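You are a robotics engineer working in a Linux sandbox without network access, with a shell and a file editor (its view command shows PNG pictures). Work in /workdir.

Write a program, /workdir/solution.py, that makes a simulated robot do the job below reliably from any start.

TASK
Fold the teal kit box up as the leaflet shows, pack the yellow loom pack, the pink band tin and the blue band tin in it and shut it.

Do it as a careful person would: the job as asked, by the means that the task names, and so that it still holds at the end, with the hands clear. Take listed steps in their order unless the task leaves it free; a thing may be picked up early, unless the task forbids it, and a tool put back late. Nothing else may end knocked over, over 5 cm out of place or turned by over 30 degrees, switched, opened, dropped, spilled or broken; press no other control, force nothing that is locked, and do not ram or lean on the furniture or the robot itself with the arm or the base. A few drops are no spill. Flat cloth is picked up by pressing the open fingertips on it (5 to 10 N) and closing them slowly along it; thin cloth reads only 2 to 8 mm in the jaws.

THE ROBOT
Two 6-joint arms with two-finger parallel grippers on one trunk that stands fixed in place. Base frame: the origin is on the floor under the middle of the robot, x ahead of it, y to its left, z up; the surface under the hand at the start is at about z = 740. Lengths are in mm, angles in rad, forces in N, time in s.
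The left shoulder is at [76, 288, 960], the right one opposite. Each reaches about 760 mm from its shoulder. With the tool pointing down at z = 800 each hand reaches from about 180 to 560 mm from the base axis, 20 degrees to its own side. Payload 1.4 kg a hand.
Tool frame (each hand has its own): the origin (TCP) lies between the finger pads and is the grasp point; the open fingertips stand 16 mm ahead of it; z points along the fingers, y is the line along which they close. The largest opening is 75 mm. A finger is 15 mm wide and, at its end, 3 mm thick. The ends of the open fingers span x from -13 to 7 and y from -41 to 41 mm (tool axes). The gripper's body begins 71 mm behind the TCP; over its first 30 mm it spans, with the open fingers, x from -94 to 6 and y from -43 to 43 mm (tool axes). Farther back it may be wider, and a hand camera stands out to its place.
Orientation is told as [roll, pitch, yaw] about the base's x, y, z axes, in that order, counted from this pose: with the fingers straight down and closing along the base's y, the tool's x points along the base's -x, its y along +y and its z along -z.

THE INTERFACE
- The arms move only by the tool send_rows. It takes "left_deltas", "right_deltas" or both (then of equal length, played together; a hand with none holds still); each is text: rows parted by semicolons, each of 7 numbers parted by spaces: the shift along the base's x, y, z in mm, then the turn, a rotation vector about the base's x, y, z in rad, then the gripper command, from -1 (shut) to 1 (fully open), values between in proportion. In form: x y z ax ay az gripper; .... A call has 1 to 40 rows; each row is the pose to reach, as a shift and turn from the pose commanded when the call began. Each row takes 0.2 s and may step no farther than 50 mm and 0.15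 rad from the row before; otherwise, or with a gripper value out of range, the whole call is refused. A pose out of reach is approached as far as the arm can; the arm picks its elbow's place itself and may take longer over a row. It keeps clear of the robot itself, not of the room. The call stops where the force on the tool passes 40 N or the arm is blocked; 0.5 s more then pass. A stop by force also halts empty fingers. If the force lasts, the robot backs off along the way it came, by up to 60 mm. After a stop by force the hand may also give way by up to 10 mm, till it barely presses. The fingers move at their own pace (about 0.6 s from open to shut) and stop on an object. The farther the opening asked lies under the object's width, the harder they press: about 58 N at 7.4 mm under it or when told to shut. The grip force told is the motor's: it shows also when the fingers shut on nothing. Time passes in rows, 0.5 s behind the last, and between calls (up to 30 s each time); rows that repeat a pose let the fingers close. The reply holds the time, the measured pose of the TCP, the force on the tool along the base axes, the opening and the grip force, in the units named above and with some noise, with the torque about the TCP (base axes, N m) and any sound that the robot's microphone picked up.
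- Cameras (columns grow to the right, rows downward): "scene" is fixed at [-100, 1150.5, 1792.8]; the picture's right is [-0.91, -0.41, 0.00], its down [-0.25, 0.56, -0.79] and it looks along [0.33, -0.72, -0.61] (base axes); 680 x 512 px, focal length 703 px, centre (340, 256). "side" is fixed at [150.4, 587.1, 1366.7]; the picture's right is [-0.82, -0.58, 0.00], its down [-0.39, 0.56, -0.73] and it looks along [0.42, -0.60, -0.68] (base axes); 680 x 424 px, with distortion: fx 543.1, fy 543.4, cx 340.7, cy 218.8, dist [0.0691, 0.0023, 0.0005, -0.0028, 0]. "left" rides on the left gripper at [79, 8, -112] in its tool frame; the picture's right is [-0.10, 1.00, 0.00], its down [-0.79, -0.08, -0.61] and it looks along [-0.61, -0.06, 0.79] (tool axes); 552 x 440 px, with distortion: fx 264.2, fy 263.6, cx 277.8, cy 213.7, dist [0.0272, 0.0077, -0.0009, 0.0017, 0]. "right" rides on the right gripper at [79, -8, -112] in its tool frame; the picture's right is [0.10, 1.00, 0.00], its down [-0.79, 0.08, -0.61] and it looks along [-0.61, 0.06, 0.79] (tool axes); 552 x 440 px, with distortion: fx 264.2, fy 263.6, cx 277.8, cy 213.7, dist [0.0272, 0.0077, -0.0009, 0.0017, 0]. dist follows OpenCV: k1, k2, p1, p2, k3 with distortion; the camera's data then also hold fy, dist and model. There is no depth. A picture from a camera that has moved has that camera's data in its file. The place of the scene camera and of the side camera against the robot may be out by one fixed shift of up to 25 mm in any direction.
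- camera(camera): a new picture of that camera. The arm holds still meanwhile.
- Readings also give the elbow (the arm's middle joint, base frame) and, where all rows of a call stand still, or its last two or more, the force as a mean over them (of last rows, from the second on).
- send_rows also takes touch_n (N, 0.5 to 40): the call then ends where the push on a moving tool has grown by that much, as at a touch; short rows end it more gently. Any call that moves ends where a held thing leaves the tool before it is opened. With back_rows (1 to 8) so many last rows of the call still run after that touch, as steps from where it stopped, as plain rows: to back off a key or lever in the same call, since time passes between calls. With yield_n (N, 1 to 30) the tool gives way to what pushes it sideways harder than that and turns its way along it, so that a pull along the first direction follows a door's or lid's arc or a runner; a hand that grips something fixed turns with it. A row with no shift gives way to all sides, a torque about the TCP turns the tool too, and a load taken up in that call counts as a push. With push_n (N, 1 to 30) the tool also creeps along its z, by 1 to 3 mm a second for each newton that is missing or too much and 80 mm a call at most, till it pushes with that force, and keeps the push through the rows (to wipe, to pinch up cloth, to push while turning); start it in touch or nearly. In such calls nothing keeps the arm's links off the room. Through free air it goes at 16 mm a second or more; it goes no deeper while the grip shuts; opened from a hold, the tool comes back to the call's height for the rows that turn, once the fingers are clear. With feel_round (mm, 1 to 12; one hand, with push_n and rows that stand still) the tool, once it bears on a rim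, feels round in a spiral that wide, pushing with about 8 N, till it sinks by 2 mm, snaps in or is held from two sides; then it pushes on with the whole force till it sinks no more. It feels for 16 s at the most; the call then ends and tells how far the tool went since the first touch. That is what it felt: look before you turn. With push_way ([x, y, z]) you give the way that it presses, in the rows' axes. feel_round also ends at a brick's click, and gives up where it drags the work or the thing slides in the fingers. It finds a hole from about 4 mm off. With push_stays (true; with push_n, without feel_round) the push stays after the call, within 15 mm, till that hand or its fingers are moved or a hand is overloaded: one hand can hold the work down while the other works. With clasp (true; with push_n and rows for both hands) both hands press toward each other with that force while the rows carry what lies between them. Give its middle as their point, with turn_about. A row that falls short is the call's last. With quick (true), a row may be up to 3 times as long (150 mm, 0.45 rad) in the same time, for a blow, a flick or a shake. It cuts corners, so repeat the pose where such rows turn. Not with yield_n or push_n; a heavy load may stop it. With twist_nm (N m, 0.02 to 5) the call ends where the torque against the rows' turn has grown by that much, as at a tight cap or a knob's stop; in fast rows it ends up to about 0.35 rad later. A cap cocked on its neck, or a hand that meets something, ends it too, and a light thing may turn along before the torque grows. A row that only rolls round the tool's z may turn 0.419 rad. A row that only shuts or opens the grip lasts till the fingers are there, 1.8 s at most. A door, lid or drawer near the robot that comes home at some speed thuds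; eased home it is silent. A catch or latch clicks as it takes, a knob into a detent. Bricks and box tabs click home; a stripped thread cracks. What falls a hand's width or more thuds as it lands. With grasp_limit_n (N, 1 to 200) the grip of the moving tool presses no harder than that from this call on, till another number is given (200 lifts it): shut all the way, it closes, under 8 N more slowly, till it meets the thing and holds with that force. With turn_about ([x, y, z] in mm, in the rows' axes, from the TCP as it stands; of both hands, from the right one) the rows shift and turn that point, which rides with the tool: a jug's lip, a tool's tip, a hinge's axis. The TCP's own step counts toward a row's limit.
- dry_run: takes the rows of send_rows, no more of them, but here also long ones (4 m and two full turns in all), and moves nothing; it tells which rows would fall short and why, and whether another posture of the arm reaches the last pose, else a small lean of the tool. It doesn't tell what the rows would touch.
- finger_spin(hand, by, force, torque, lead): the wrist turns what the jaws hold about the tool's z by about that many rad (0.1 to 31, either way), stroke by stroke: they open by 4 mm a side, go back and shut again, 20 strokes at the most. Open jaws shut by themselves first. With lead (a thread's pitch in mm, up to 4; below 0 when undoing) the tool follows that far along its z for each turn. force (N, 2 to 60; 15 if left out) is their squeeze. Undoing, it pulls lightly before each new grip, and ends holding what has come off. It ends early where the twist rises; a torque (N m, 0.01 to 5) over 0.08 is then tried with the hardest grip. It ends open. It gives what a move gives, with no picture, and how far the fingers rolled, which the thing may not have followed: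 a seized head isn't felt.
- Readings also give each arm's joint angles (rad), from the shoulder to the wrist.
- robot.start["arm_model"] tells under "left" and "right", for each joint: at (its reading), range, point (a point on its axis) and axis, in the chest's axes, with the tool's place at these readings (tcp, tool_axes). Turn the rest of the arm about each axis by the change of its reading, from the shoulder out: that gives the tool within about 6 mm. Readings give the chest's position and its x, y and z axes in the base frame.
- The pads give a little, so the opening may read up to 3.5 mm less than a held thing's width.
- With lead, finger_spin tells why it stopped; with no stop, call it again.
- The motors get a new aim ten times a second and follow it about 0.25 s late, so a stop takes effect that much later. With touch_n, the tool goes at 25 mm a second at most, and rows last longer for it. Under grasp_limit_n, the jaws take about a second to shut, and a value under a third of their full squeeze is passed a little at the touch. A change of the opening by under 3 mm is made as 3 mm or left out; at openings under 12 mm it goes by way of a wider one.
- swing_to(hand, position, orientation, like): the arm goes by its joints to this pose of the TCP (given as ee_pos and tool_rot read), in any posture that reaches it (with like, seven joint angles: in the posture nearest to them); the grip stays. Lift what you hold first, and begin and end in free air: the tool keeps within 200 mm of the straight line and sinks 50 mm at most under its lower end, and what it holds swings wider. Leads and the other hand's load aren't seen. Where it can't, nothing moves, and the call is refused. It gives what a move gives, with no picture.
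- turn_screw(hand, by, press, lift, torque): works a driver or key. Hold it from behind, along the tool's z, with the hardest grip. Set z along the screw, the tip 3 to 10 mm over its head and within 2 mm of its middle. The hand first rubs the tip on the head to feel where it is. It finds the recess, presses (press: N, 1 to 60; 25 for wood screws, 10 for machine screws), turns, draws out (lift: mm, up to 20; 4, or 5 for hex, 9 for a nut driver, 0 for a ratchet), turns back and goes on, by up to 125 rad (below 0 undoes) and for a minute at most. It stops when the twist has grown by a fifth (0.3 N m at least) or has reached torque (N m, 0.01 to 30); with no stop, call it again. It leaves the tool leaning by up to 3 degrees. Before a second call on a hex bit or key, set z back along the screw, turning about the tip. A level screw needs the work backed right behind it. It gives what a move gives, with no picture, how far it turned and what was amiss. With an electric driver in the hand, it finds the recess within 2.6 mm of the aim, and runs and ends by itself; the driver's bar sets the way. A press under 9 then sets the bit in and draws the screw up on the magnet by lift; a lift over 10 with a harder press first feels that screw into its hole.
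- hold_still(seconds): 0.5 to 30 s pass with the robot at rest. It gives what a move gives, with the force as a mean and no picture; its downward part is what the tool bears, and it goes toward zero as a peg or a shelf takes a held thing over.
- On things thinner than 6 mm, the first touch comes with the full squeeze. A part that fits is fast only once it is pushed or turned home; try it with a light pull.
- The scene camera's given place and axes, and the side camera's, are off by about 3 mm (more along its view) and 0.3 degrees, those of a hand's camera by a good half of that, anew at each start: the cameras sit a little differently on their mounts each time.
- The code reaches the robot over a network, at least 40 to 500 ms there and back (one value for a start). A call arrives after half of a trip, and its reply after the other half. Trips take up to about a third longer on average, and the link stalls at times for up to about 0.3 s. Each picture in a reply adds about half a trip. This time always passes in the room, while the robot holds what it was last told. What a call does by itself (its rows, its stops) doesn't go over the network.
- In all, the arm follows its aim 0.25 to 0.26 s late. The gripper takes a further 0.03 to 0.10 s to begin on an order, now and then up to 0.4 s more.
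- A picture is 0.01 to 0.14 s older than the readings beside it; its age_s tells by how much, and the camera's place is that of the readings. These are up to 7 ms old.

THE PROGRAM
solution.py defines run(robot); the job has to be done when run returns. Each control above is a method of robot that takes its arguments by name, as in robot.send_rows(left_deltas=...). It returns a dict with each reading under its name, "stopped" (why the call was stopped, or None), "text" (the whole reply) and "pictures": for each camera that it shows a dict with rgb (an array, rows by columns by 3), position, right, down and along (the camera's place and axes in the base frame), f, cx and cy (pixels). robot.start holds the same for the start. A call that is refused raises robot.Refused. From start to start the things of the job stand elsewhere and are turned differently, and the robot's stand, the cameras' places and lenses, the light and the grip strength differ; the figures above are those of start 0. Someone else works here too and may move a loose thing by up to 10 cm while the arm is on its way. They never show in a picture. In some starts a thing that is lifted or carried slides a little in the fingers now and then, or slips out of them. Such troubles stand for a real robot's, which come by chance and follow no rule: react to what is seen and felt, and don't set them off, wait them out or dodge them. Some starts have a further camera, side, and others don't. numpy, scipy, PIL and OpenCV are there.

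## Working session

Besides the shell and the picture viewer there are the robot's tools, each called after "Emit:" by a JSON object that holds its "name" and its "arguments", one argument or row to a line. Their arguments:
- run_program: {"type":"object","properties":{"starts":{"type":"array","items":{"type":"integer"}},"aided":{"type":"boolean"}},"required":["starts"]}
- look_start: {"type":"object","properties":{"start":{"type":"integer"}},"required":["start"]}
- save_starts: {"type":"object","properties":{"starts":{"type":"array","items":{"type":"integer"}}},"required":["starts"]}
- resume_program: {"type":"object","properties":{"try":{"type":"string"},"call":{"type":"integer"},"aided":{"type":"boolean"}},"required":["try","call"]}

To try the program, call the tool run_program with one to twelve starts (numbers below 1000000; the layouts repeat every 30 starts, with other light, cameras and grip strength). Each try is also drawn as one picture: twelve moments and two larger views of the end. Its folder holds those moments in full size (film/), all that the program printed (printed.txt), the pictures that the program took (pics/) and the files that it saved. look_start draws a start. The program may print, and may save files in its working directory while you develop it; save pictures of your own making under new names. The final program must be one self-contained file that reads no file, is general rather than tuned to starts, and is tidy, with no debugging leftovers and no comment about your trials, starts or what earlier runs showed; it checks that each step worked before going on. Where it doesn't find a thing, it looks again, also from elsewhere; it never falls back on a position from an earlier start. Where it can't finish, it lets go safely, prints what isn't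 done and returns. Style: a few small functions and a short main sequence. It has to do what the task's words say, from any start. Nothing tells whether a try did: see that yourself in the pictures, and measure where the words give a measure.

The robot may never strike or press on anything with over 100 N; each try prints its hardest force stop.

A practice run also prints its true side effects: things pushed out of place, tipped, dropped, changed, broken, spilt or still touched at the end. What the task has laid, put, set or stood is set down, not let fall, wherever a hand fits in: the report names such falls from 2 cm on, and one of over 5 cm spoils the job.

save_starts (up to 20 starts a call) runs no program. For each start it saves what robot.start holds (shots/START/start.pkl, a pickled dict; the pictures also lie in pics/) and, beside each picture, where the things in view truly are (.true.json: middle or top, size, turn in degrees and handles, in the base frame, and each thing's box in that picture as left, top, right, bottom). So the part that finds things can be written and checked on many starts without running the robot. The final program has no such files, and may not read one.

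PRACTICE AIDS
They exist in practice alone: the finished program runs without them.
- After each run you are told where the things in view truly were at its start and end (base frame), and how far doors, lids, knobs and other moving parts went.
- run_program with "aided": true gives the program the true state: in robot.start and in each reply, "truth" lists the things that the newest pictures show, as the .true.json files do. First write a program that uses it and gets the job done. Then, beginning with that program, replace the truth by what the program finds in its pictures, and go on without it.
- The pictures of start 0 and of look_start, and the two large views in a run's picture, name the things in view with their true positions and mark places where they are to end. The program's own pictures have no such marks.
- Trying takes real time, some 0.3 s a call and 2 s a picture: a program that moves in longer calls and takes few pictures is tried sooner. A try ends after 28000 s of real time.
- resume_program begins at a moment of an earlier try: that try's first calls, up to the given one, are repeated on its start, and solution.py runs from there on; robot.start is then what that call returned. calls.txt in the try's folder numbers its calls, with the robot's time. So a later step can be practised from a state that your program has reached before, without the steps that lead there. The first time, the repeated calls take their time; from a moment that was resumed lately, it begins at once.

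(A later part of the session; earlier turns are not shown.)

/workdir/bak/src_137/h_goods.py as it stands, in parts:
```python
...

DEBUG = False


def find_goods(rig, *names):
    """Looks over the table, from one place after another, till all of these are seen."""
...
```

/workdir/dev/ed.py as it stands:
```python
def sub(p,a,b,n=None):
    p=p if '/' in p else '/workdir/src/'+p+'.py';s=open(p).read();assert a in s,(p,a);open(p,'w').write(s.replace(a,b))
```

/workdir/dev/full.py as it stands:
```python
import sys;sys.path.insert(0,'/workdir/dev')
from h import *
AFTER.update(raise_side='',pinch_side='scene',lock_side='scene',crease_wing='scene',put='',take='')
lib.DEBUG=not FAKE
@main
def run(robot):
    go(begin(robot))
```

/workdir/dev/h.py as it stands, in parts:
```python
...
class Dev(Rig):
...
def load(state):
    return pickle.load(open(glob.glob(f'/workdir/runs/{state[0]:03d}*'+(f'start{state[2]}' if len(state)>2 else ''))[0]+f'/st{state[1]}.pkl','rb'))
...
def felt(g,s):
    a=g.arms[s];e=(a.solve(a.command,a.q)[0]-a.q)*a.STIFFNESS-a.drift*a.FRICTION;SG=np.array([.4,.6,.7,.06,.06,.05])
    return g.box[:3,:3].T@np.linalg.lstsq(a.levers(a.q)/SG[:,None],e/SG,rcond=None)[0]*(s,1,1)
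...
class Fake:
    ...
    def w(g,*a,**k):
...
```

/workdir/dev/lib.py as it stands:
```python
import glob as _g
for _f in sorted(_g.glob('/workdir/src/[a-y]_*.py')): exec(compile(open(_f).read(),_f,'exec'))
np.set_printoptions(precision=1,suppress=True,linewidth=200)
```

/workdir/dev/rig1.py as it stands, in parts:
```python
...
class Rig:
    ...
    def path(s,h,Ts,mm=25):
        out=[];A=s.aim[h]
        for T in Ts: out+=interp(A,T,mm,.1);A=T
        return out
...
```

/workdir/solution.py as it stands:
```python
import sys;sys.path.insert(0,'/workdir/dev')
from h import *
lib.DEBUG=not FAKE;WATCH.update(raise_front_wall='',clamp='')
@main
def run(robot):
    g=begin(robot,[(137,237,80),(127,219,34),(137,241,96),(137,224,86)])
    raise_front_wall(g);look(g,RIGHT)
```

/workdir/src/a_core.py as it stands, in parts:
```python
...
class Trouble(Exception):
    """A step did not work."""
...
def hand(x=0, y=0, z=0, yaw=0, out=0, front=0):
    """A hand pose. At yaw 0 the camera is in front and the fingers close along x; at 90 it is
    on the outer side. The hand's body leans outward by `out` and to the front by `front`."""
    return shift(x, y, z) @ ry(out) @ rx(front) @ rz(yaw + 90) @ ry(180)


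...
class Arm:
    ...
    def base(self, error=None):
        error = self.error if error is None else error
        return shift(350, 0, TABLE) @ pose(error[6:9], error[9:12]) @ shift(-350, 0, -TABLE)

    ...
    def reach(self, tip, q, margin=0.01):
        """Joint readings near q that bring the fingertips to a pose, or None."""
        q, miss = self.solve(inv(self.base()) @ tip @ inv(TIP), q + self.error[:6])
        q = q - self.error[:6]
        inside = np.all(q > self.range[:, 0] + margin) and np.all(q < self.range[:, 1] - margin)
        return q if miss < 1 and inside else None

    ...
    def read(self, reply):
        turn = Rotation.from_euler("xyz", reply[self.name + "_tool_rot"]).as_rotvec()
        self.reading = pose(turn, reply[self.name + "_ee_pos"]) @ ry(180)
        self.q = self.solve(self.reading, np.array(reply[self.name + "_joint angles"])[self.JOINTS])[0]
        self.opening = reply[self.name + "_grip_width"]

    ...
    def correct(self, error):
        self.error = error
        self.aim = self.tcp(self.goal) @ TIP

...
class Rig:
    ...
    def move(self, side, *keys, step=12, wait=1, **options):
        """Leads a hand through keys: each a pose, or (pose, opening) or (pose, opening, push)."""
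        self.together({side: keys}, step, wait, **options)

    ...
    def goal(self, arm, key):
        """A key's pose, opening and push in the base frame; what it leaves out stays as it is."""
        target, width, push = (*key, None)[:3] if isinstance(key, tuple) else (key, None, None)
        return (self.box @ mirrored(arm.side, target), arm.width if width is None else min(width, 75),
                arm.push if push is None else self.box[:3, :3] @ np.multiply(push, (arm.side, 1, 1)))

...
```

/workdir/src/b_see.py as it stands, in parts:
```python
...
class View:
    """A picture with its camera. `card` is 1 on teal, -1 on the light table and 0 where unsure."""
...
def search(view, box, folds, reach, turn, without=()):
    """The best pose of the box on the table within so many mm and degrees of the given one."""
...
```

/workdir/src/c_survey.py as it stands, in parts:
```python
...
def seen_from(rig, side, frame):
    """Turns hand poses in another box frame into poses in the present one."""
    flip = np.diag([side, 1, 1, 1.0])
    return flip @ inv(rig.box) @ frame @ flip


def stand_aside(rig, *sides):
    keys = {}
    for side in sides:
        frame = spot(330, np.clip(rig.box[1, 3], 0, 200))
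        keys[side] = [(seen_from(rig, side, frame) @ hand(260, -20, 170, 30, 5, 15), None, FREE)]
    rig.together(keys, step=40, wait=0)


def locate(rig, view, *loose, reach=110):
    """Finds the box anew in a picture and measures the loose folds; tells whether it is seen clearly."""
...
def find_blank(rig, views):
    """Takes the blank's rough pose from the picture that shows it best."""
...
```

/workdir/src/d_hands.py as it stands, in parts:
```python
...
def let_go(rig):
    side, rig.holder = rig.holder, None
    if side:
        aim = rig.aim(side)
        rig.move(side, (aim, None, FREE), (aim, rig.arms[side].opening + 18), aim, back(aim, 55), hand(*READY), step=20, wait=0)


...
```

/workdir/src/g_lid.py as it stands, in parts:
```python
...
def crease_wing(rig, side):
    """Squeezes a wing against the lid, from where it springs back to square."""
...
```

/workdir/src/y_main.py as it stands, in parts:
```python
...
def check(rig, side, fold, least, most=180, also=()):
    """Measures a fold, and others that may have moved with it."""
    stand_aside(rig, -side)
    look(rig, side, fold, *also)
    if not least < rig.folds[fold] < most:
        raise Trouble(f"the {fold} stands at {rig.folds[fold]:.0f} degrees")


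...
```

```bash
cd /workdir && grep -n "#13" -A40 runs/137_start87/log.txt | cut -c1-220 | head -70; for s in 90 95 96 104 80 82 83 88 119; do echo == $s; tail -n 3 runs/137_start$s/log.txt | cut -c1-200; done; cat dev/tr.py dev/pm.py
```

```text
61:blue 0.73 in box at [50.7  3.3] 87 [524] #13
62-agreeing 364 {} [529] box [-1.  1.  0.] 0 tilt 0 lfe=89 liw=84 llw=91 low=90 lwt=95 rfe=89 riw=89 rlw=91 row=89 rwt=90
63-agreeing 193 {} [542] box [-0.  2.  0.] -1 tilt 0 bw=89 fw=90 lbe=89 lfe=89 liw=83 llw=91 low=90 lwt=96 rfe=89 rlw=91 rwt=90
64-agreeing 201 {'l': 89} [577] box [-1.  0.  0.] -1 tilt 0 bw=91 fw=89 l=91 lwt=96 rbe=90 rfe=89 riw=89 rlw=91 row=90 rwt=90 tf=88
65-agreeing 351 {'l': 74} [588] box [-2. -1.  0.] -1 tilt 0 bw=91 fw=89 l=91 lbe=90 lfe=89 liw=83 llw=93 low=90 lwt=96 tf=88
66-Trying to shut the lid: the lid stands at 74 degrees
67-   at close:107 check:10
68-agreeing 356 {'l': 76} [599] box [-1. -1.  0.] -1 tilt 0 bw=91 fw=89 l=91 lbe=90 lfe=89 liw=83 llw=93 low=90 lwt=96 tf=88
69-agreeing 227 {'l': 91} [612] box [1. 2. 0.] -1 tilt 0 bw=91 fw=89 l=91 lwt=96 rbe=90 rfe=89 riw=89 rlw=91 row=90 rwt=90 tf=88
70-agreeing 350 {'l': 74} [623] box [-2. -1.  0.] -1 tilt 0 bw=91 fw=89 l=91 lbe=90 lfe=89 liw=83 llw=93 low=90 lwt=96 tf=88
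71-Trying to shut the lid: the lid stands at 74 degrees
72-   at close:107 check:10
73-agreeing 360 {'l': 76} [634] box [-2. -1.  0.] -1 tilt 0 bw=91 fw=89 l=91 lbe=90 lfe=89 liw=83 llw=93 low=90 lwt=96 tf=88
74-agreeing 235 {'l': 85} [647] box [-0.  2.  0.] -1 tilt 0 bw=91 fw=89 l=91 lwt=96 rbe=89 rfe=89 riw=89 rlw=91 row=90 rwt=90 tf=88
75-agreeing 348 {'l': 74} [658] box [-1. -1.  0.] -1 tilt 0 bw=91 fw=89 l=91 lbe=90 lfe=89 liw=83 llw=93 low=90 lwt=96 tf=88
76-Trying to shut the lid: the lid stands at 74 degrees
77-   at close:107 check:10
78-agreeing 348 {'l': 73} [669] box [-1. -1.  0.] -1 tilt 0 bw=91 fw=89 l=91 lbe=90 lfe=89 liw=83 llw=93 low=90 lwt=96 tf=88
79-agreeing 210 {'l': 89} [682] box [0. 2. 0.] -1 tilt 0 bw=91 fw=89 l=91 lwt=96 rbe=89 rfe=89 riw=89 rlw=91 row=90 rwt=90 tf=88
80-agreeing 364 {'l': 75} [693] box [-1. -1.  0.] -1 tilt 0 bw=91 fw=89 l=91 lbe=90 lfe=89 liw=83 llw=93 low=90 lwt=96 tf=88
81-Trying to shut the lid: the lid stands at 75 degrees
82-   at close:107 check:10
83-Not done: shut the lid
== 90
agreeing 212 {} [603] box [ 1. -0.  0.] 0 tilt 0 bw=89 fw=90 lbe=89 lfe=89 liw=84 llw=92 low=90 lwt=95 rfe=89 rlw=92 rwt=91
agreeing 214 {'l': 90} [636] box [-0. -1.  0.] 0 tilt 0 bw=91 fw=89 l=91 lwt=95 rbe=89 rfe=89 riw=88 rlw=92 row=90 rwt=91 tf=88
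agreeing 380 {'l': 80} [647] box [-1. -2.  0.] 0 tilt 0 bw=91 fw=89 l=91 lbe=90 lfe=89 liw=84 llw=92 low=90 lwt=95 tf=88
== 95
agreeing 188 {} [526] box [2. 4. 0.] 0 tilt 0 bw=89 fw=90 lbe=89 lfe=89 liw=84 llw=90 low=90 lwt=95 rfe=89 rlw=94 rwt=94
agreeing 214 {'l': 90} [561] box [0. 2. 0.] 1 tilt 0 bw=91 fw=89 l=91 lwt=95 rbe=90 rfe=89 riw=85 rlw=94 row=90 rwt=94 tf=88
agreeing 407 {'l': 83} [572] box [ 1. -0.  0.] 1 tilt 0 bw=91 fw=89 l=91 lbe=90 lfe=89 liw=84 llw=91 low=90 lwt=95 rwt=94 tf=88
== 96
agreeing 196 {} [563] box [ 1. -0.  0.] 0 tilt 0 bw=89 fw=90 lbe=89 lfe=89 liw=85 llw=89 low=90 lwt=94 rfe=89 rlw=93 rwt=94
agreeing 265 {'l': 95} [598] box [ 1. -1.  0.] 1 tilt 0 bw=91 fw=89 l=91 lwt=94 rbe=90 rfe=89 riw=86 rlw=93 row=90 rwt=94 tf=88
agreeing 410 {'l': 84} [609] box [-1. -1.  0.] 1 tilt 0 bw=91 fw=89 l=91 lbe=90 lfe=89 liw=85 llw=90 low=90 lwt=94 tf=89
== 104
agreeing 198 {} [534] box [1. 1. 0.] -1 tilt 0 bw=89 fw=90 lbe=89 lfe=89 liw=86 llw=91 low=90 lwt=93 rfe=89 rlw=93 rwt=94
agreeing 289 {'l': 97} [569] box [ 0. -1.  0.] 1 tilt 0 bw=91 fw=89 l=91 lwt=93 rbe=90 rfe=89 riw=85 rlw=93 row=90 rwt=94 tf=88
agreeing 351 {'l': 78} [580] box [ 0. -1.  0.] 1 tilt 0 bw=91 fw=89 l=91 lbe=90 lfe=89 liw=86 llw=92 low=90 lwt=93 tf=88
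== 80
agreeing 198 {} [615] box [3. 2. 0.] 0 tilt 0 bw=89 fw=90 lbe=89 lfe=89 liw=86 llw=93 low=90 lwt=93 rfe=89 rlw=91 rwt=91
agreeing 305 {'l': 83} [650] box [2. 0. 0.] 0 tilt 0 bw=91 fw=89 l=82 lwt=93 rbe=89 rfe=89 riw=88 rlw=91 row=90 rwt=91 tf=96
agreeing 412 {'l': 83} [661] box [ 2. -1.  0.] 0 tilt 0 bw=91 fw=89 l=90 lbe=89 lfe=89 liw=86 llw=94 low=90 lwt=93 tf=90
== 82
agreeing 228 {} [521] box [3. 2. 0.] 0 tilt 0 bw=89 fw=90 lbe=89 lfe=89 liw=84 llw=96 low=90 lwt=95 rfe=89 rlw=92 rwt=94
agreeing 276 {'l': 95} [556] box [ 2. -0.  0.] 0 tilt 0 bw=91 fw=89 l=91 lwt=95 rbe=90 rfe=89 riw=86 rlw=92 row=90 rwt=94 tf=88
agreeing 407 {'l': 84} [567] box [ 1. -1.  0.] 0 tilt 0 bw=91 fw=89 l=91 lbe=90 lfe=89 liw=84 llw=96 low=90 lwt=95 rwt=94 tf=88
== 83
agreeing 162 {} [580] box [0. 1. 0.] 0 tilt 0 bw=89 fw=91 lbe=89 lfe=89 liw=84 llw=92 low=90 lwt=95 rfe=89 rlw=93 rwt=91
agreeing 200 {'l': 89} [615] box [-1.  1.  0.] 1 tilt 0 bw=91 fw=89 l=91 lwt=95 rbe=90 rfe=89 riw=88 rlw=93 row=90 rwt=91 tf=88
agreeing 409 {'l': 83} [626] box [ 1. -1.  0.] 1 tilt 0 bw=91 fw=89 l=91 lbe=90 lfe=89 liw=84 llw=94 low=90 lwt=95 rwt=91 tf=88
== 88
agreeing 174 {} [545] box [ 0. -0.  0.] 0 tilt 0 bw=90 fw=90 lbe=89 lfe=89 liw=84 llw=95 low=90 lwt=95 rfe=89 rlw=93 rwt=92
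agreeing 218 {'l': 91} [580] box [-1.  0.  0.] 0 tilt 0 bw=91 fw=89 l=91 lwt=95 rbe=90 rfe=89 riw=87 rlw=93 row=90 rwt=92 tf=88
agreeing 411 {'l': 84} [591] box [ 0. -1.  0.] 0 tilt 0 bw=91 fw=89 l=91 lbe=90 lfe=89 liw=84 llw=95 low=90 lwt=95 rwt=92 tf=88
== 119
agreeing 191 {} [545] box [1. 1. 0.] -1 tilt 0 bw=89 fw=90 lbe=89 lfe=89 liw=85 llw=92 low=90 lwt=94 rfe=89 rlw=97 rwt=94
agreeing 285 {'l': 84} [578] box [ 1. -2.  0.] 0 tilt 0 bw=91 fw=89 l=91 lwt=94 rbe=90 rfe=89 riw=85 rlw=97 row=90 rwt=94 tf=88
agreeing 408 {'l': 83} [589] box [ 0. -1.  0.] 0 tilt 0 bw=91 fw=89 l=91 lbe=90 lfe=89 liw=85 llw=93 low=90 lwt=94 rwt=94 tf=88
"""python3 dev/tr.py run start from to : aims and tips in the box frame"""
import os,sys;os.environ['FAKE']='1';sys.path.insert(0,'/workdir/dev')
from h import *
run,st,a,b=map(int,sys.argv[1:5]);last={}
for n in range(a,b+1):
    try: d,_,tr=load((run,n,st))
    except FileNotFoundError: continue
    g=Dev.__new__(Dev);vars(g).update(d)
    for s in NAME:
        k=g.arms[s].command.tobytes()
        if last.get(s)!=k: print(n,NAME[s][0],'aim',g.aim(s)[:3,3],'at',g.tip(s)[:3,3],'F',felt(g,s),'w',g.arms[s].opening)
        last[s]=k
"""python3 dev/pm.py run:start:call ... : the picture of that camera call (or the next one); run:start:fN a film frame"""
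import sys,os;sys.path.insert(0,'/workdir/dev')
from util import *
ims=[]
for a in sys.argv[1:]:
    r,s,n=a.split(':');d=glob.glob(f'/workdir/runs/{r}_start{s}')[0]
    if n[0]=='f':
        im=cv2.imread(sorted(glob.glob(d+'/film/*.png'))[int(n[1:])])[:,:,::-1];ims.append(cv2.resize(im,(int(340*im.shape[1]/im.shape[0]),340),interpolation=cv2.INTER_AREA));continue
    fs=[f for f in sorted(glob.glob(d+'/pics/*.png'),key=lambda f:int(f.split('/')[-1].split('_')[0])) if not f.split('/')[-1].startswith('000')]
    calls=[int(l.split()[0].rstrip(':.')) for l in open(d+'/calls.txt') if 'camera' in l]
    calls=calls[-len(fs):];fs=fs[-len(calls):]
    i=[i for i,c in enumerate(calls) if c>=int(n)];i=i[0] if i else -1;f=fs[i];p=loadpic(f);im=p['rgb']
    if p['f']<300: im=im[::-1,::-1][100:].copy()
    else:
        c=proj(p,camT(p),np.array(eval(os.environ.get('C','[390,130,790.]'))));dd=np.linalg.norm(p['position']-[345,20,770]);r_=int(p['f']/dd*float(os.environ.get('R',290)))
        im=cv2.resize(cv2.getRectSubPix(im,(2*r_,int(2*r_*340/552)),tuple(map(float,c))),(552,340),interpolation=cv2.INTER_CUBIC)
    cv2.putText(im,f'{s} {calls[i]}',(3,14),0,.5,(255,255,0),1);ims.append(im)
montage(ims,min(3,len(ims)),'/workdir/pics/a.png',float(os.environ.get('F',.75)))
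```

```bash
cd /workdir && python3 dev/tr.py 137 86 395 410; cat > /tmp/cw.py <<'E'
import os,sys,re;os.environ['FAKE']='1';sys.path.insert(0,'/workdir/dev')
from h import *
for d in sorted(glob.glob('/workdir/runs/13[3-7]_start*')):
    run=int(d.split('/')[-1][:3]);st=int(d.split('start')[1])
    if not os.path.exists(d+'/log.txt'): continue
    for l in open(d+'/log.txt'):
        m=re.search(r'\[(\d+)\] > crease_wing (-?1)',l)
        if m:
            n,s=int(m[1]),int(m[2])
            try: dd,_,tr=load((run,n+6,st))
            except Exception as e: print(run,st,'x');continue
            g=Dev.__new__(Dev);vars(g).update(dd)
            print(run,st,s,g.arms[s].opening,g.arms[s].told,g.aim(s)[:3,3],g.tip(s)[:3,3])
E
python3 /tmp/cw.py
```

```text
397 l aim [ 47.  -53.9  38. ] at [ 50.1 -53.9  35.1] F [  0.5  -0.8 -13.3] w 1.3
397 r aim [ 93.    2.5 166.5] at [ 92.1   3.1 163.9] F [ 0.5 -0.5  1.2] w 30.0
399 r aim [152.2  48.5 105. ] at [153.2  47.7 105. ] F [-0.3  0.2 -0.5] w 46.2
401 r aim [ 55.2  48.5 105. ] at [ 58.2  46.  102.5] F [-0.7  0.3  0.2] w 46.2
403 r aim [ 55.2  49.  105. ] at [ 57.7  49.  103.3] F [-0.7  0.2  0.4] w 3.2
405 r aim [152.2  48.5 105. ] at [152.3  48.2 103.6] F [0.1 0.3 0.2] w 45.4
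407 l aim [ 47.  -53.9  37. ] at [ 50.4 -53.8  35. ] F [ -0.4  -0.5 -14.3] w 1.3
409 r aim [184.   48.5 156.8] at [186.5  47.5 156.5] F [-0.7  0.4 -0.8] w 63.5
137 104 -1 4.5 3.0 [ 55.2  49.  105. ] [ 57.6  48.4 103.8]
137 104 1 4.7 3.0 [ 55.2  49.  105. ] [ 57.6  48.8 103.3]
137 119 -1 4.5 3.0 [ 55.2  49.  105. ] [ 57.2  49.3 103.2]
137 119 1 4.9 3.0 [ 55.2  49.  105. ] [ 55.9  48.4 101.7]
137 80 -1 4.5 3.0 [ 55.2  49.  105. ] [ 57.1  47.8 102.4]
137 80 1 4.2 3.0 [ 55.2  49.  105. ] [ 56.6  50.8 104.1]
137 82 -1 4.7 3.0 [ 55.2  49.  105. ] [ 56.5  48.4 104.1]
137 82 1 4.4 3.0 [ 55.2  49.  105. ] [ 57.5  48.6 104.1]
137 83 -1 4.8 3.0 [ 55.2  49.  105. ] [ 55.8  48.9 103.7]
137 83 1 5.1 3.0 [ 55.2  49.  105. ] [ 56.4  48.2 103.4]
137 86 -1 4.6 3.0 [ 55.2  49.  105. ] [ 57.2  49.6 104.9]
137 86 1 3.2 3.0 [ 55.2  49.  105. ] [ 57.7  49.  103.3]
137 87 -1 4.7 3.0 [ 55.2  49.  105. ] [ 56.6  48.9 103.2]
137 87 1 4.7 3.0 [ 55.2  49.  105. ] [ 57.6  49.  104. ]
137 88 -1 4.9 3.0 [ 55.2  49.  105. ] [ 56.4  49.1 104.8]
137 88 1 4.6 3.0 [ 55.2  49.  105. ] [ 57.1  50.  104.1]
137 90 -1 4.5 3.0 [ 55.2  49.  105. ] [ 56.2  50.  103.5]
137 90 1 4.5 3.0 [ 55.2  49.  105. ] [ 56.9  50.1 103.5]
137 95 -1 4.5 3.0 [ 55.2  49.  105. ] [ 57.2  49.2 103.9]
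137 95 1 4.8 3.0 [ 55.2  49.  105. ] [ 56.4  50.9 103.7]
137 96 -1 4.6 3.0 [ 55.2  49.  105. ] [ 57.   48.5 103. ]
137 96 1 4.4 3.0 [ 55.2  49.  105. ] [ 58.   47.7 102.7]
```

```bash
cd /workdir && cat /tmp/ov.py | head -40; cat > /tmp/wv.py <<'E'
import os,sys,re;os.environ['FAKE']='1';sys.path.insert(0,'/workdir/dev')
from h import *
import types
for d in sorted(glob.glob('/workdir/runs/137_start*')):
    st=int(d.split('start')[1]);L=open(d+'/log.txt').read()
    m=re.search(r'\[(\d+)\] #7',L);m2=re.search(r'\[(\d+)\] #10',L)
    if not m: continue
    a,b=int(m[1]),int(m2[1]) if m2 else 999
    for n in range(a,b):
        f=f'{d}/v{n}.pkl'
        if not os.path.exists(f): continue
        ps,box,folds,truth,pics,world=pickle.load(open(f,'rb'))
        cam=list(pics)[0];v=View(pics[cam]);v.pose=ps
        A={''.join(w[0] for w in t['name'][13:].split()):round(t['now']) for t in truth or [] if 'now' in t}
        out=[]
        for s in NAME:
            g=types.SimpleNamespace(box=box,folds=dict(folds));ok=lib.locate.__closure__ and None
            ok=lib.locate(g,v,('wing',s),reach=30);out.append((ok,round(g.folds.get(('wing',s),0))))
        print(st,n,cam,out,'truth',A.get('llw'),A.get('rlw'),'lid',A.get('l'),flush=True)
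E
timeout 550 python3 /tmp/wv.py
```

```text
import os,sys;os.environ['FAKE']='';sys.path.insert(0,'/workdir/dev')
from h import *
ims=[]
for a in sys.argv[1:]:
    r,s,n,*fo=a.split(':')
    P,box,folds,truth,pics,world=pickle.load(open(glob.glob(f'/workdir/runs/{r}_start{s}/v{n}.pkl')[0],'rb'));v=View(list(pics.values())[0]);v.pose=P
    folds=dict(folds)
    for x in fo: k,val=x.split('=');folds[LONG[k]]=float(val)
    im=cv2.resize(np.uint8(v.rgb),None,fx=2,fy=2)
    _,_,at,nm=outline(v,box,folds)
    for p in at: cv2.circle(im,tuple(np.int32(p*2)),1,(255,0,0),-1)
    ims.append(cv2.resize(im[::-1,::-1][200:],None,fx=.6,fy=.6,interpolation=cv2.INTER_AREA));print(a,agreement(v,box,folds))
cv2.imwrite('/workdir/pics/a.png',np.hstack(ims)[...,::-1])
104 370 left [(True, 77), (True, 0)] truth 93 0 lid -3
119 379 left [(True, 75), (True, -1)] truth 94 0 lid -3
80 449 left [(True, 78), (True, -2)] truth 94 0 lid -3
82 357 left [(True, 74), (True, -1)] truth 96 0 lid -2
83 416 left [(True, 77), (True, -1)] truth 94 0 lid -3
86 381 left [(True, 76), (True, 0)] truth 94 0 lid -2
86 418 left [(True, 64), (True, 92)] truth 94 92 lid -2
86 431 left [(True, 70), (True, 92)] truth 94 92 lid -2
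86 456 left [(True, 68), (True, 92)] truth 94 91 lid -2
86 469 left [(True, 71), (True, 92)] truth 94 91 lid -2
86 494 left [(True, 71), (True, 91)] truth 94 91 lid -2
86 507 left [(True, 70), (True, 92)] truth 94 91 lid -2
87 378 left [(True, 74), (True, -1)] truth 93 0 lid -3
88 381 left [(True, 69), (True, -2)] truth 95 0 lid -4
90 439 left [(True, 72), (True, -2)] truth 92 -1 lid -3
95 362 left [(True, 74), (True, -2)] truth 91 0 lid -5
96 396 left [(True, -58), (True, -1)] truth 92 -1 lid -3
```

```bash
cd /workdir && cat > /tmp/e1.py <<'E'
import sys;sys.path.insert(0,'/workdir/dev')
from ed import sub
sub('c_survey','''        rig.move(side, (seen_from(rig, side, frame) @ hand(x, y, z, *turns), 30), step=35, wait=2)
        view = rig.view(side)
''','''        target = seen_from(rig, side, arm.base() @ frame) @ hand(x, y, z, *turns)
        if arm.reach(rig.goal(arm, target)[0], arm.q) is None:
            continue
        rig.move(side, (target, 30), step=35, wait=2)
        view = rig.view(side)
''')
sub('c_survey','''    for _ in range(4):
        seen = find_blank(rig, views)
''','''    for _ in range(4):
        for arm in rig.arms.values():
            arm.sightings = []
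            arm.correct(np.zeros(18))
        seen = find_blank(rig, views)
''')
sub('c_survey','''        stand_aside(rig, LEFT, RIGHT)
        for arm in rig.arms.values():
            arm.sightings = []
            arm.correct(np.zeros(18))
        views''','''        stand_aside(rig, LEFT, RIGHT)
        views''')
sub('g_lid','''    """Squeezes a wing against the lid, from where it springs back to square."""''','''    """Squeezes a wing against the lid, from where it springs back to square; tells whether both were felt."""''')
sub('g_lid','''    rig.folds["wing", side] = 92 if caught else 20
    if not caught:
        raise Trouble("the finger passed by a wing")
''','''    rig.folds["wing", side] = 92
    return caught
''')
sub('y_main','''    crease_wing(rig, side)
''','''    if not crease_wing(rig, side):
        let_go(rig)
        check(rig, -side, ("wing", side), 82)
''')
sub('y_main','''raise Trouble(f"the {fold} stands at {rig.folds[fold]:.0f} degrees")''','''raise Trouble(f"the fold stands at {rig.folds[fold]:.0f} degrees")''')
sub('y_main','''    check(rig, LEFT, "lid", 76)''','''    check(rig, RIGHT, "lid", 72)''')
E
python3 /tmp/e1.py; cat /tmp/scan.py; cat dev/fk.py
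```

```text
import os,sys,traceback;os.environ['FAKE']='1';sys.path.insert(0,'/workdir/dev')
from h import *
import lib
lib.locate=lambda *a,**k:True
lib.Rig.view=lambda *a:None
Dev.view=lambda *a:None
os.chdir('/tmp/fk')
def trial(x,y,yaw,fn,folds):
    r=Fake(21);g=begin(r);g.box=spot(x,y,yaw);g.folds=dict(folds);g.goods_edge=y-275
    try: stand_aside(g,LEFT,RIGHT);lib.look(g,LEFT);fn(g);e=''
    except Trouble as t: e='X'+[f'{t.name[:7]}{t.lineno}' for t in traceback.extract_tb(t.__traceback__) if '/src/' in t.filename and 'a_core' not in t.filename][-1]
    w=' '.join(r.worst.values());m=[min([int(v) for v in re.findall(k+r'(-?\d+)',w)],default=99) for k in ('arms','beam')]
    return e or ('.' if m[0]>15 and m[1]>15 else f'a{m[0]}b{m[1]}')
if __name__=='__main__':
    y=float(sys.argv[1]);nom=3+(y-60)*.04+1.5
    for name,fn,folds in (('front',lib.start_front_wall,{'back':35}),('back',lib.fold_back_wall,{'back':35,'front':20}),('side',lambda g:lib.make_side(g,RIGHT),{'back':90,'front':20})):
        print(name,y)
        for dx in (-20,-10,0,15):
            print('  dx',dx,*[f'{trial(378+dx,y+dy,nom+da,fn,folds):12s}' for dy,da in ((0,-6),(0,0),(0,6),(15,-6),(15,6))],flush=True)
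"""python3 dev/fk.py 0,1,2 : kinematic check of solution.py"""
import os,sys,runpy,traceback;os.environ['FAKE']='1';sys.path.insert(0,'/workdir/dev')
from h import *
os.makedirs('/tmp/fk',exist_ok=True);os.chdir('/tmp/fk')
for n in (range(30) if sys.argv[1]=='all' else eval('['+sys.argv[1]+']')):
    r=Fake(n)
    try: runpy.run_path(sys.argv[2] if len(sys.argv)>2 else '/workdir/solution.py')['run'](r);e='ok'
    except Trouble as x: e='FAIL '+str(x)+' '+' '.join(f'{t.name}:{t.lineno}' for t in traceback.extract_tb(x.__traceback__) if ('/src/' in t.filename and 'a_core' not in t.filename) or 'solution' in t.filename)
    print(n,e,round(r.t),'s',*[f'| {k} {v}' for k,v in r.worst.items()],flush=True)
```

```bash
cd /workdir && cat > dev/build.py <<'E'
"""concatenates src into the final solution.py, without the debugging lines"""
import glob,re,sys
s=''.join(open(f).read() for f in sorted(glob.glob('/workdir/src/[a-y]_*.py')))
s=s.replace('DEBUG = False\n\n\n','')
s=''.join(l for l in s.splitlines(True) if 'DEBUG' not in l)
assert '\n\n\n\n' not in s
open(sys.argv[1] if len(sys.argv)>1 else '/workdir/solution.py','w').write(s)
print(len(s.splitlines()),'lines, longest',max(map(len,s.splitlines())))
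E
python3 dev/build.py && python3 -m pyflakes solution.py; python3 -c "import ast;ast.parse(open('/workdir/solution.py').read())"; cp solution.py /tmp/final_try.py; cp dev/full.py solution.py; python3 dev/fk.py 11,21,26,10
```

```text
1468 lines, longest 130
11 ok 681 s | pinch_side:99l wrist37 | pinch_side:102l wrist37 | lock_side:115l wrist60 | lock_side:116l wrist55 | lift_off:30l wrist55
21 ok 661 s | pinch_side:99l wrist43 | pinch_side:102l wrist43 | lock_side:115l wrist65 | lock_side:116l wrist59 | lift_off:30l wrist59
26 ok 661 s | pinch_side:99l wrist37 | pinch_side:102l wrist37 | lock_side:115l wrist60 | lock_side:116l wrist55 | lift_off:30l wrist55
10 ok 661 s | pinch_side:99l wrist37 | pinch_side:102l wrist37 | lock_side:115l wrist60 | lock_side:116l wrist55 | lift_off:30l wrist55
python3.13: No module named pyflakes
```

```bash
cd /workdir && python3 dev/build.py
```

```text
1468 lines, longest 130
```

Emit:
{"name": "run_program", "arguments": {
  "starts": [221,236]
}}

```text
start 221: the program ran to its end; ended at 833 s after 588 calls; force stops 0; side effects: none; picture: runs/140_start221/film.png
truly, at the start (base frame, mm): teal kit box middle [436.0, 145.0, 741.0], turned -78.0 degrees; yellow loom pack middle [426.0, -85.0, 760.0], turned 16.0 degrees; teal kit box inside top [440.0, 145.0, 742.0], turned -78.0 degrees; pink band tin middle [467.0, -229.0, 758.0], turned 16.0 degrees; blue band tin middle [447.0, -157.0, 759.0], turned 16.0 degrees; teal kit box front wall middle [362.0, 128.0, 741.0], turned to 0.0 degrees (shut 90.0, open 0.0); teal kit box left front ear middle [340.0, 232.0, 741.0], turned to -0.0 degrees (shut 90.0, open 0.0); party goods board middle [447.0, -157.0, 745.0], turned 16.0 degrees; teal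 kit box left outer wall middle [412.0, 253.0, 741.0], turned to -0.0 degrees (shut 90.0, open 0.0); teal kit box left wall top middle [406.0, 280.0, 741.0], turned to -0.0 degrees (shut 90.0, open 0.0); teal kit box left inner wall middle [400.0, 306.0, 741.0], turned to -0.0 degrees (shut 90.0, open 0.0); teal kit box right front ear middle [385.0, 26.0, 741.0], turned to -0.0 degrees (shut 90.0, open 0.0); teal kit box back wall middle [510.0, 161.0, 741.0], turned to -0.0 degrees (shut 90.0, open 0.0); teal kit box left back ear middle [486.0, 263.0, 741.0], turned to 0.0 degrees (shut 90.0, open 0.0); teal kit box right outer wall middle [459.0, 36.0, 741.0], turned to 0.0 degrees (shut 90.0, open 0.0); teal kit box right wall top middle [465.0, 9.0, 741.0], turned to -0.1 degrees (shut 90.0, open 0.0)
truly, at the end (base frame, mm): teal kit box middle [397.0, 77.0, 741.0], turned -93.0 degrees; yellow loom pack middle [393.0, 80.0, 752.0], turned -2.0 degrees; teal kit box inside top [401.0, 77.0, 742.0], turned -93.0 degrees; pink band tin middle [396.0, 123.0, 751.0], turned 135.0 degrees; blue band tin middle [392.0, 34.0, 751.0], turned 118.0 degrees; party goods board middle [447.0, -157.0, 744.0], turned 16.0 degrees; teal kit box right wall top middle [392.0, -7.0, 791.0], turned to 92.8 degrees (shut 90.0, open 0.0); teal kit box left wall top middle [402.0, 160.0, 791.0], turned to 94.1 degrees (shut 90.0, open 0.0); teal kit box left front ear middle [373.0, 162.0, 765.0], turned to 89.4 degrees (shut 90.0, open 0.0); teal kit box right front ear middle [363.0, -5.0, 765.0], turned to 89.4 degrees (shut 90.0, open 0.0); teal kit box right outer wall middle [392.0, -9.0, 766.0], turned to 89.5 degrees (shut 90.0, open 0.0); teal kit box left outer wall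 middle [402.0, 163.0, 766.0], turned to 89.5 degrees (shut 90.0, open 0.0); teal kit box right inner wall middle [392.0, -4.0, 766.0], turned to 86.4 degrees (shut 90.0, open 0.0); teal kit box right lid wing middle [392.0, 1.0, 771.0], turned to 93.5 degrees (shut 90.0, open 0.0); teal kit box left inner wall middle [402.0, 158.0, 766.0], turned to 85.1 degrees (shut 90.0, open 0.0); teal kit box left lid wing middle [401.0, 153.0, 771.0], turned to 94.4 degrees (shut 90.0, open 0.0)
truly, parts that move: teal kit box front wall turns from 90 (shut) to 0 (open) degrees: 0 at the start, 0 to 92.5 on the way, 89.3 at the end; teal kit box left front ear turns from 90 (shut) to 0 (open) degrees: -0 at the start, -0 to 172 on the way, 89.4 at the end; teal kit box left outer wall turns from 90 (shut) to 0 (open) degrees: -0 at the start, -0 to 90.5 on the way, 89.5 at the end; teal kit box left wall top turns from 90 (shut) to 0 (open) degrees: -0 at the start, -0 to 100.4 on the way, 94.1 at the end; teal kit box left inner wall turns from 90 (shut) to 0 (open) degrees: -0 at the start, -0 to 102.5 on the way, 85.1 at the end; teal kit box right front ear turns from 90 (shut) to 0 (open) degrees: -0 at the start, -0 to 172 on the way, 89.4 at the end; teal kit box back wall turns from 90 (shut) to 0 (open) degrees: -0 at the start, -0.1 to 160.6 on the way, 91.2 at the end; teal kit box left back ear turns from 90 (shut) to 0 (open) degrees: 0 at the start, -53.9 to 172 on the way, 89.4 at the end

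start 236: the program ran to its end; ended at 762 s after 599 calls; force stops 0; side effects: none; picture: runs/140_start236/film.png
truly, at the start (base frame, mm): teal kit box middle [309.0, 174.0, 741.0], turned -113.0 degrees; yellow loom pack middle [350.0, -91.0, 758.0], turned 12.0 degrees; teal kit box inside top [313.0, 173.0, 742.0], turned -113.0 degrees; pink band tin middle [383.0, -238.0, 757.0], turned 12.0 degrees; blue band tin middle [366.0, -165.0, 757.0], turned 12.0 degrees; teal kit box right outer wall middle [265.0, 72.0, 741.0], turned to -0.0 degrees (shut 90.0, open 0.0); teal kit box right back ear middle [336.0, 48.0, 741.0], turned to 0.0 degrees (shut 90.0, open 0.0); teal kit box back wall middle [379.0, 144.0, 741.0], turned to -0.0 degrees (shut 90.0, open 0.0); teal kit box right wall top middle [255.0, 47.0, 741.0], turned to -0.0 degrees (shut 90.0, open 0.0); teal kit box right inner wall middle [244.0, 23.0, 741.0], turned to -0.0 degrees (shut 90.0, open 0.0); teal kit box right front ear middle [199.0, 107.0, 741.0], turned to -0.0 degrees (shut 90.0, open 0.0); teal kit box front wall middle [240.0, 204.0, 741.0], turned to 0.0 degrees (shut 90.0, open 0.0); teal kit box right lid wing middle [412.0, 26.0, 741.0], turned to 0.0 degrees (shut 90.0, open 0.0); party goods board middle [366.0, -165.0, 744.0], turned 12.0 degrees; teal kit box lid middle [448.0, 115.0, 741.0], turned to -0.0 degrees (shut 90.0, open 0.0); teal kit box left back ear middle [419.0, 242.0, 741.0], turned to 0.0 degrees (shut 90.0, open 0.0)
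truly, at the end (base frame, mm): teal kit box middle [400.0, 78.0, 741.0], turned -95.0 degrees; yellow loom pack middle [399.0, 90.0, 752.0], turned -5.0 degrees; teal kit box inside top [404.0, 77.0, 742.0], turned -95.0 degrees; pink band tin middle [402.0, 134.0, 751.0], turned 129.0 degrees; blue band tin middle [399.0, 44.0, 751.0], turned 113.0 degrees; party goods board middle [367.0, -165.0, 744.0], turned 12.0 degrees; teal kit box right wall top middle [393.0, -6.0, 791.0], turned to 90.9 degrees (shut 90.0, open 0.0); teal kit box left wall top middle [406.0, 161.0, 791.0], turned to 94.9 degrees (shut 90.0, open 0.0); teal kit box right front ear middle [364.0, -3.0, 765.0], turned to 89.4 degrees (shut 90.0, open 0.0); teal kit box left front ear middle [377.0, 163.0, 765.0], turned to 89.4 degrees (shut 90.0, open 0.0); teal kit box right outer wall middle [393.0, -8.0, 766.0], turned to 89.5 degrees (shut 90.0, open 0.0); teal kit box right inner wall middle [393.0, -3.0, 767.0], turned to 88.2 degrees (shut 90.0, open 0.0); teal kit box right lid wing middle [393.0, 2.0, 771.0], turned to 95.2 degrees (shut 90.0, open 0.0); teal kit box left outer wall middle [406.0, 164.0, 766.0], turned to 89.5 degrees (shut 90.0, open 0.0); teal kit box left lid wing middle [405.0, 155.0, 771.0], turned to 88.8 degrees (shut 90.0, open 0.0); teal kit box left inner wall middle [406.0, 158.0, 766.0], turned to 84.2 degrees (shut 90.0, open 0.0)
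truly, parts that move: teal kit box right outer wall turns from 90 (shut) to 0 (open) degrees: -0 at the start, -0.3 to 90.5 on the way, 89.5 at the end; teal kit box right back ear turns from 90 (shut) to 0 (open) degrees: 0 at the start, -44.3 to 172 on the way, 89.5 at the end; teal kit box back wall turns from 90 (shut) to 0 (open) degrees: -0 at the start, -0 to 158.1 on the way, 91.3 at the end; teal kit box right wall top turns from 90 (shut) to 0 (open) degrees: -0 at the start, -0.4 to 99.6 on the way, 90.9 at the end; teal kit box right inner wall turns from 90 (shut) to 0 (open) degrees: -0 at the start, -0 to 106.5 on the way, 88.2 at the end; teal kit box right front ear turns from 90 (shut) to 0 (open) degrees: -0 at the start, -0 to 172 on the way, 89.4 at the end; teal kit box front wall turns from 90 (shut) to 0 (open) degrees: 0 at the start, 0 to 92.3 on the way, 89.2 at the end; teal kit box right lid wing turns from 90 (shut) to 0 (open) degrees: 0 at the start, 0 to 172 on the way, 95.2 at the end
```

View /workdir/runs/140_start221/film.png

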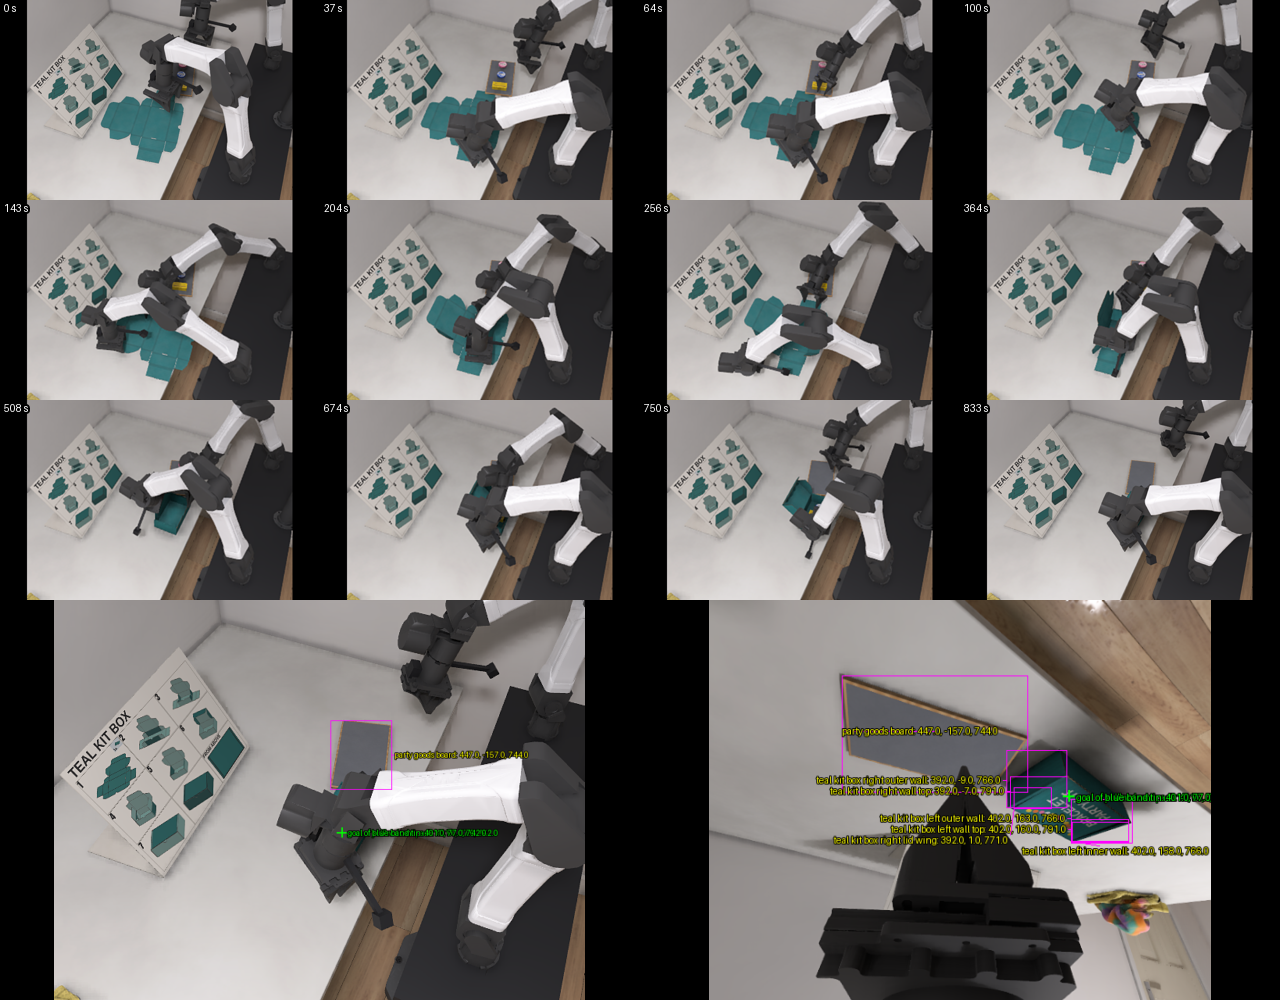

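```bash
cd /workdir; cat runs/140_start221/printed.txt runs/140_start236/printed.txt; ls runs/140_start221 runs/140_start221/film; cp solution.py bak/solution_140.py
```

```text
runs/140_start221:
calls.txt
film
film.png
pics
printed.txt
solution.py

runs/140_start221/film:
00_0s.png
01_37s.png
02_64s.png
03_100s.png
04_143s.png
05_204s.png
06_256s.png
07_364s.png
08_508s.png
09_674s.png
10_750s.png
11_833s.png
```

```bash
cd /workdir && cp dev/full.py solution.py && rm -rf bak/src_141 && cp -r src bak/src_141
```

```text
(no output)
```

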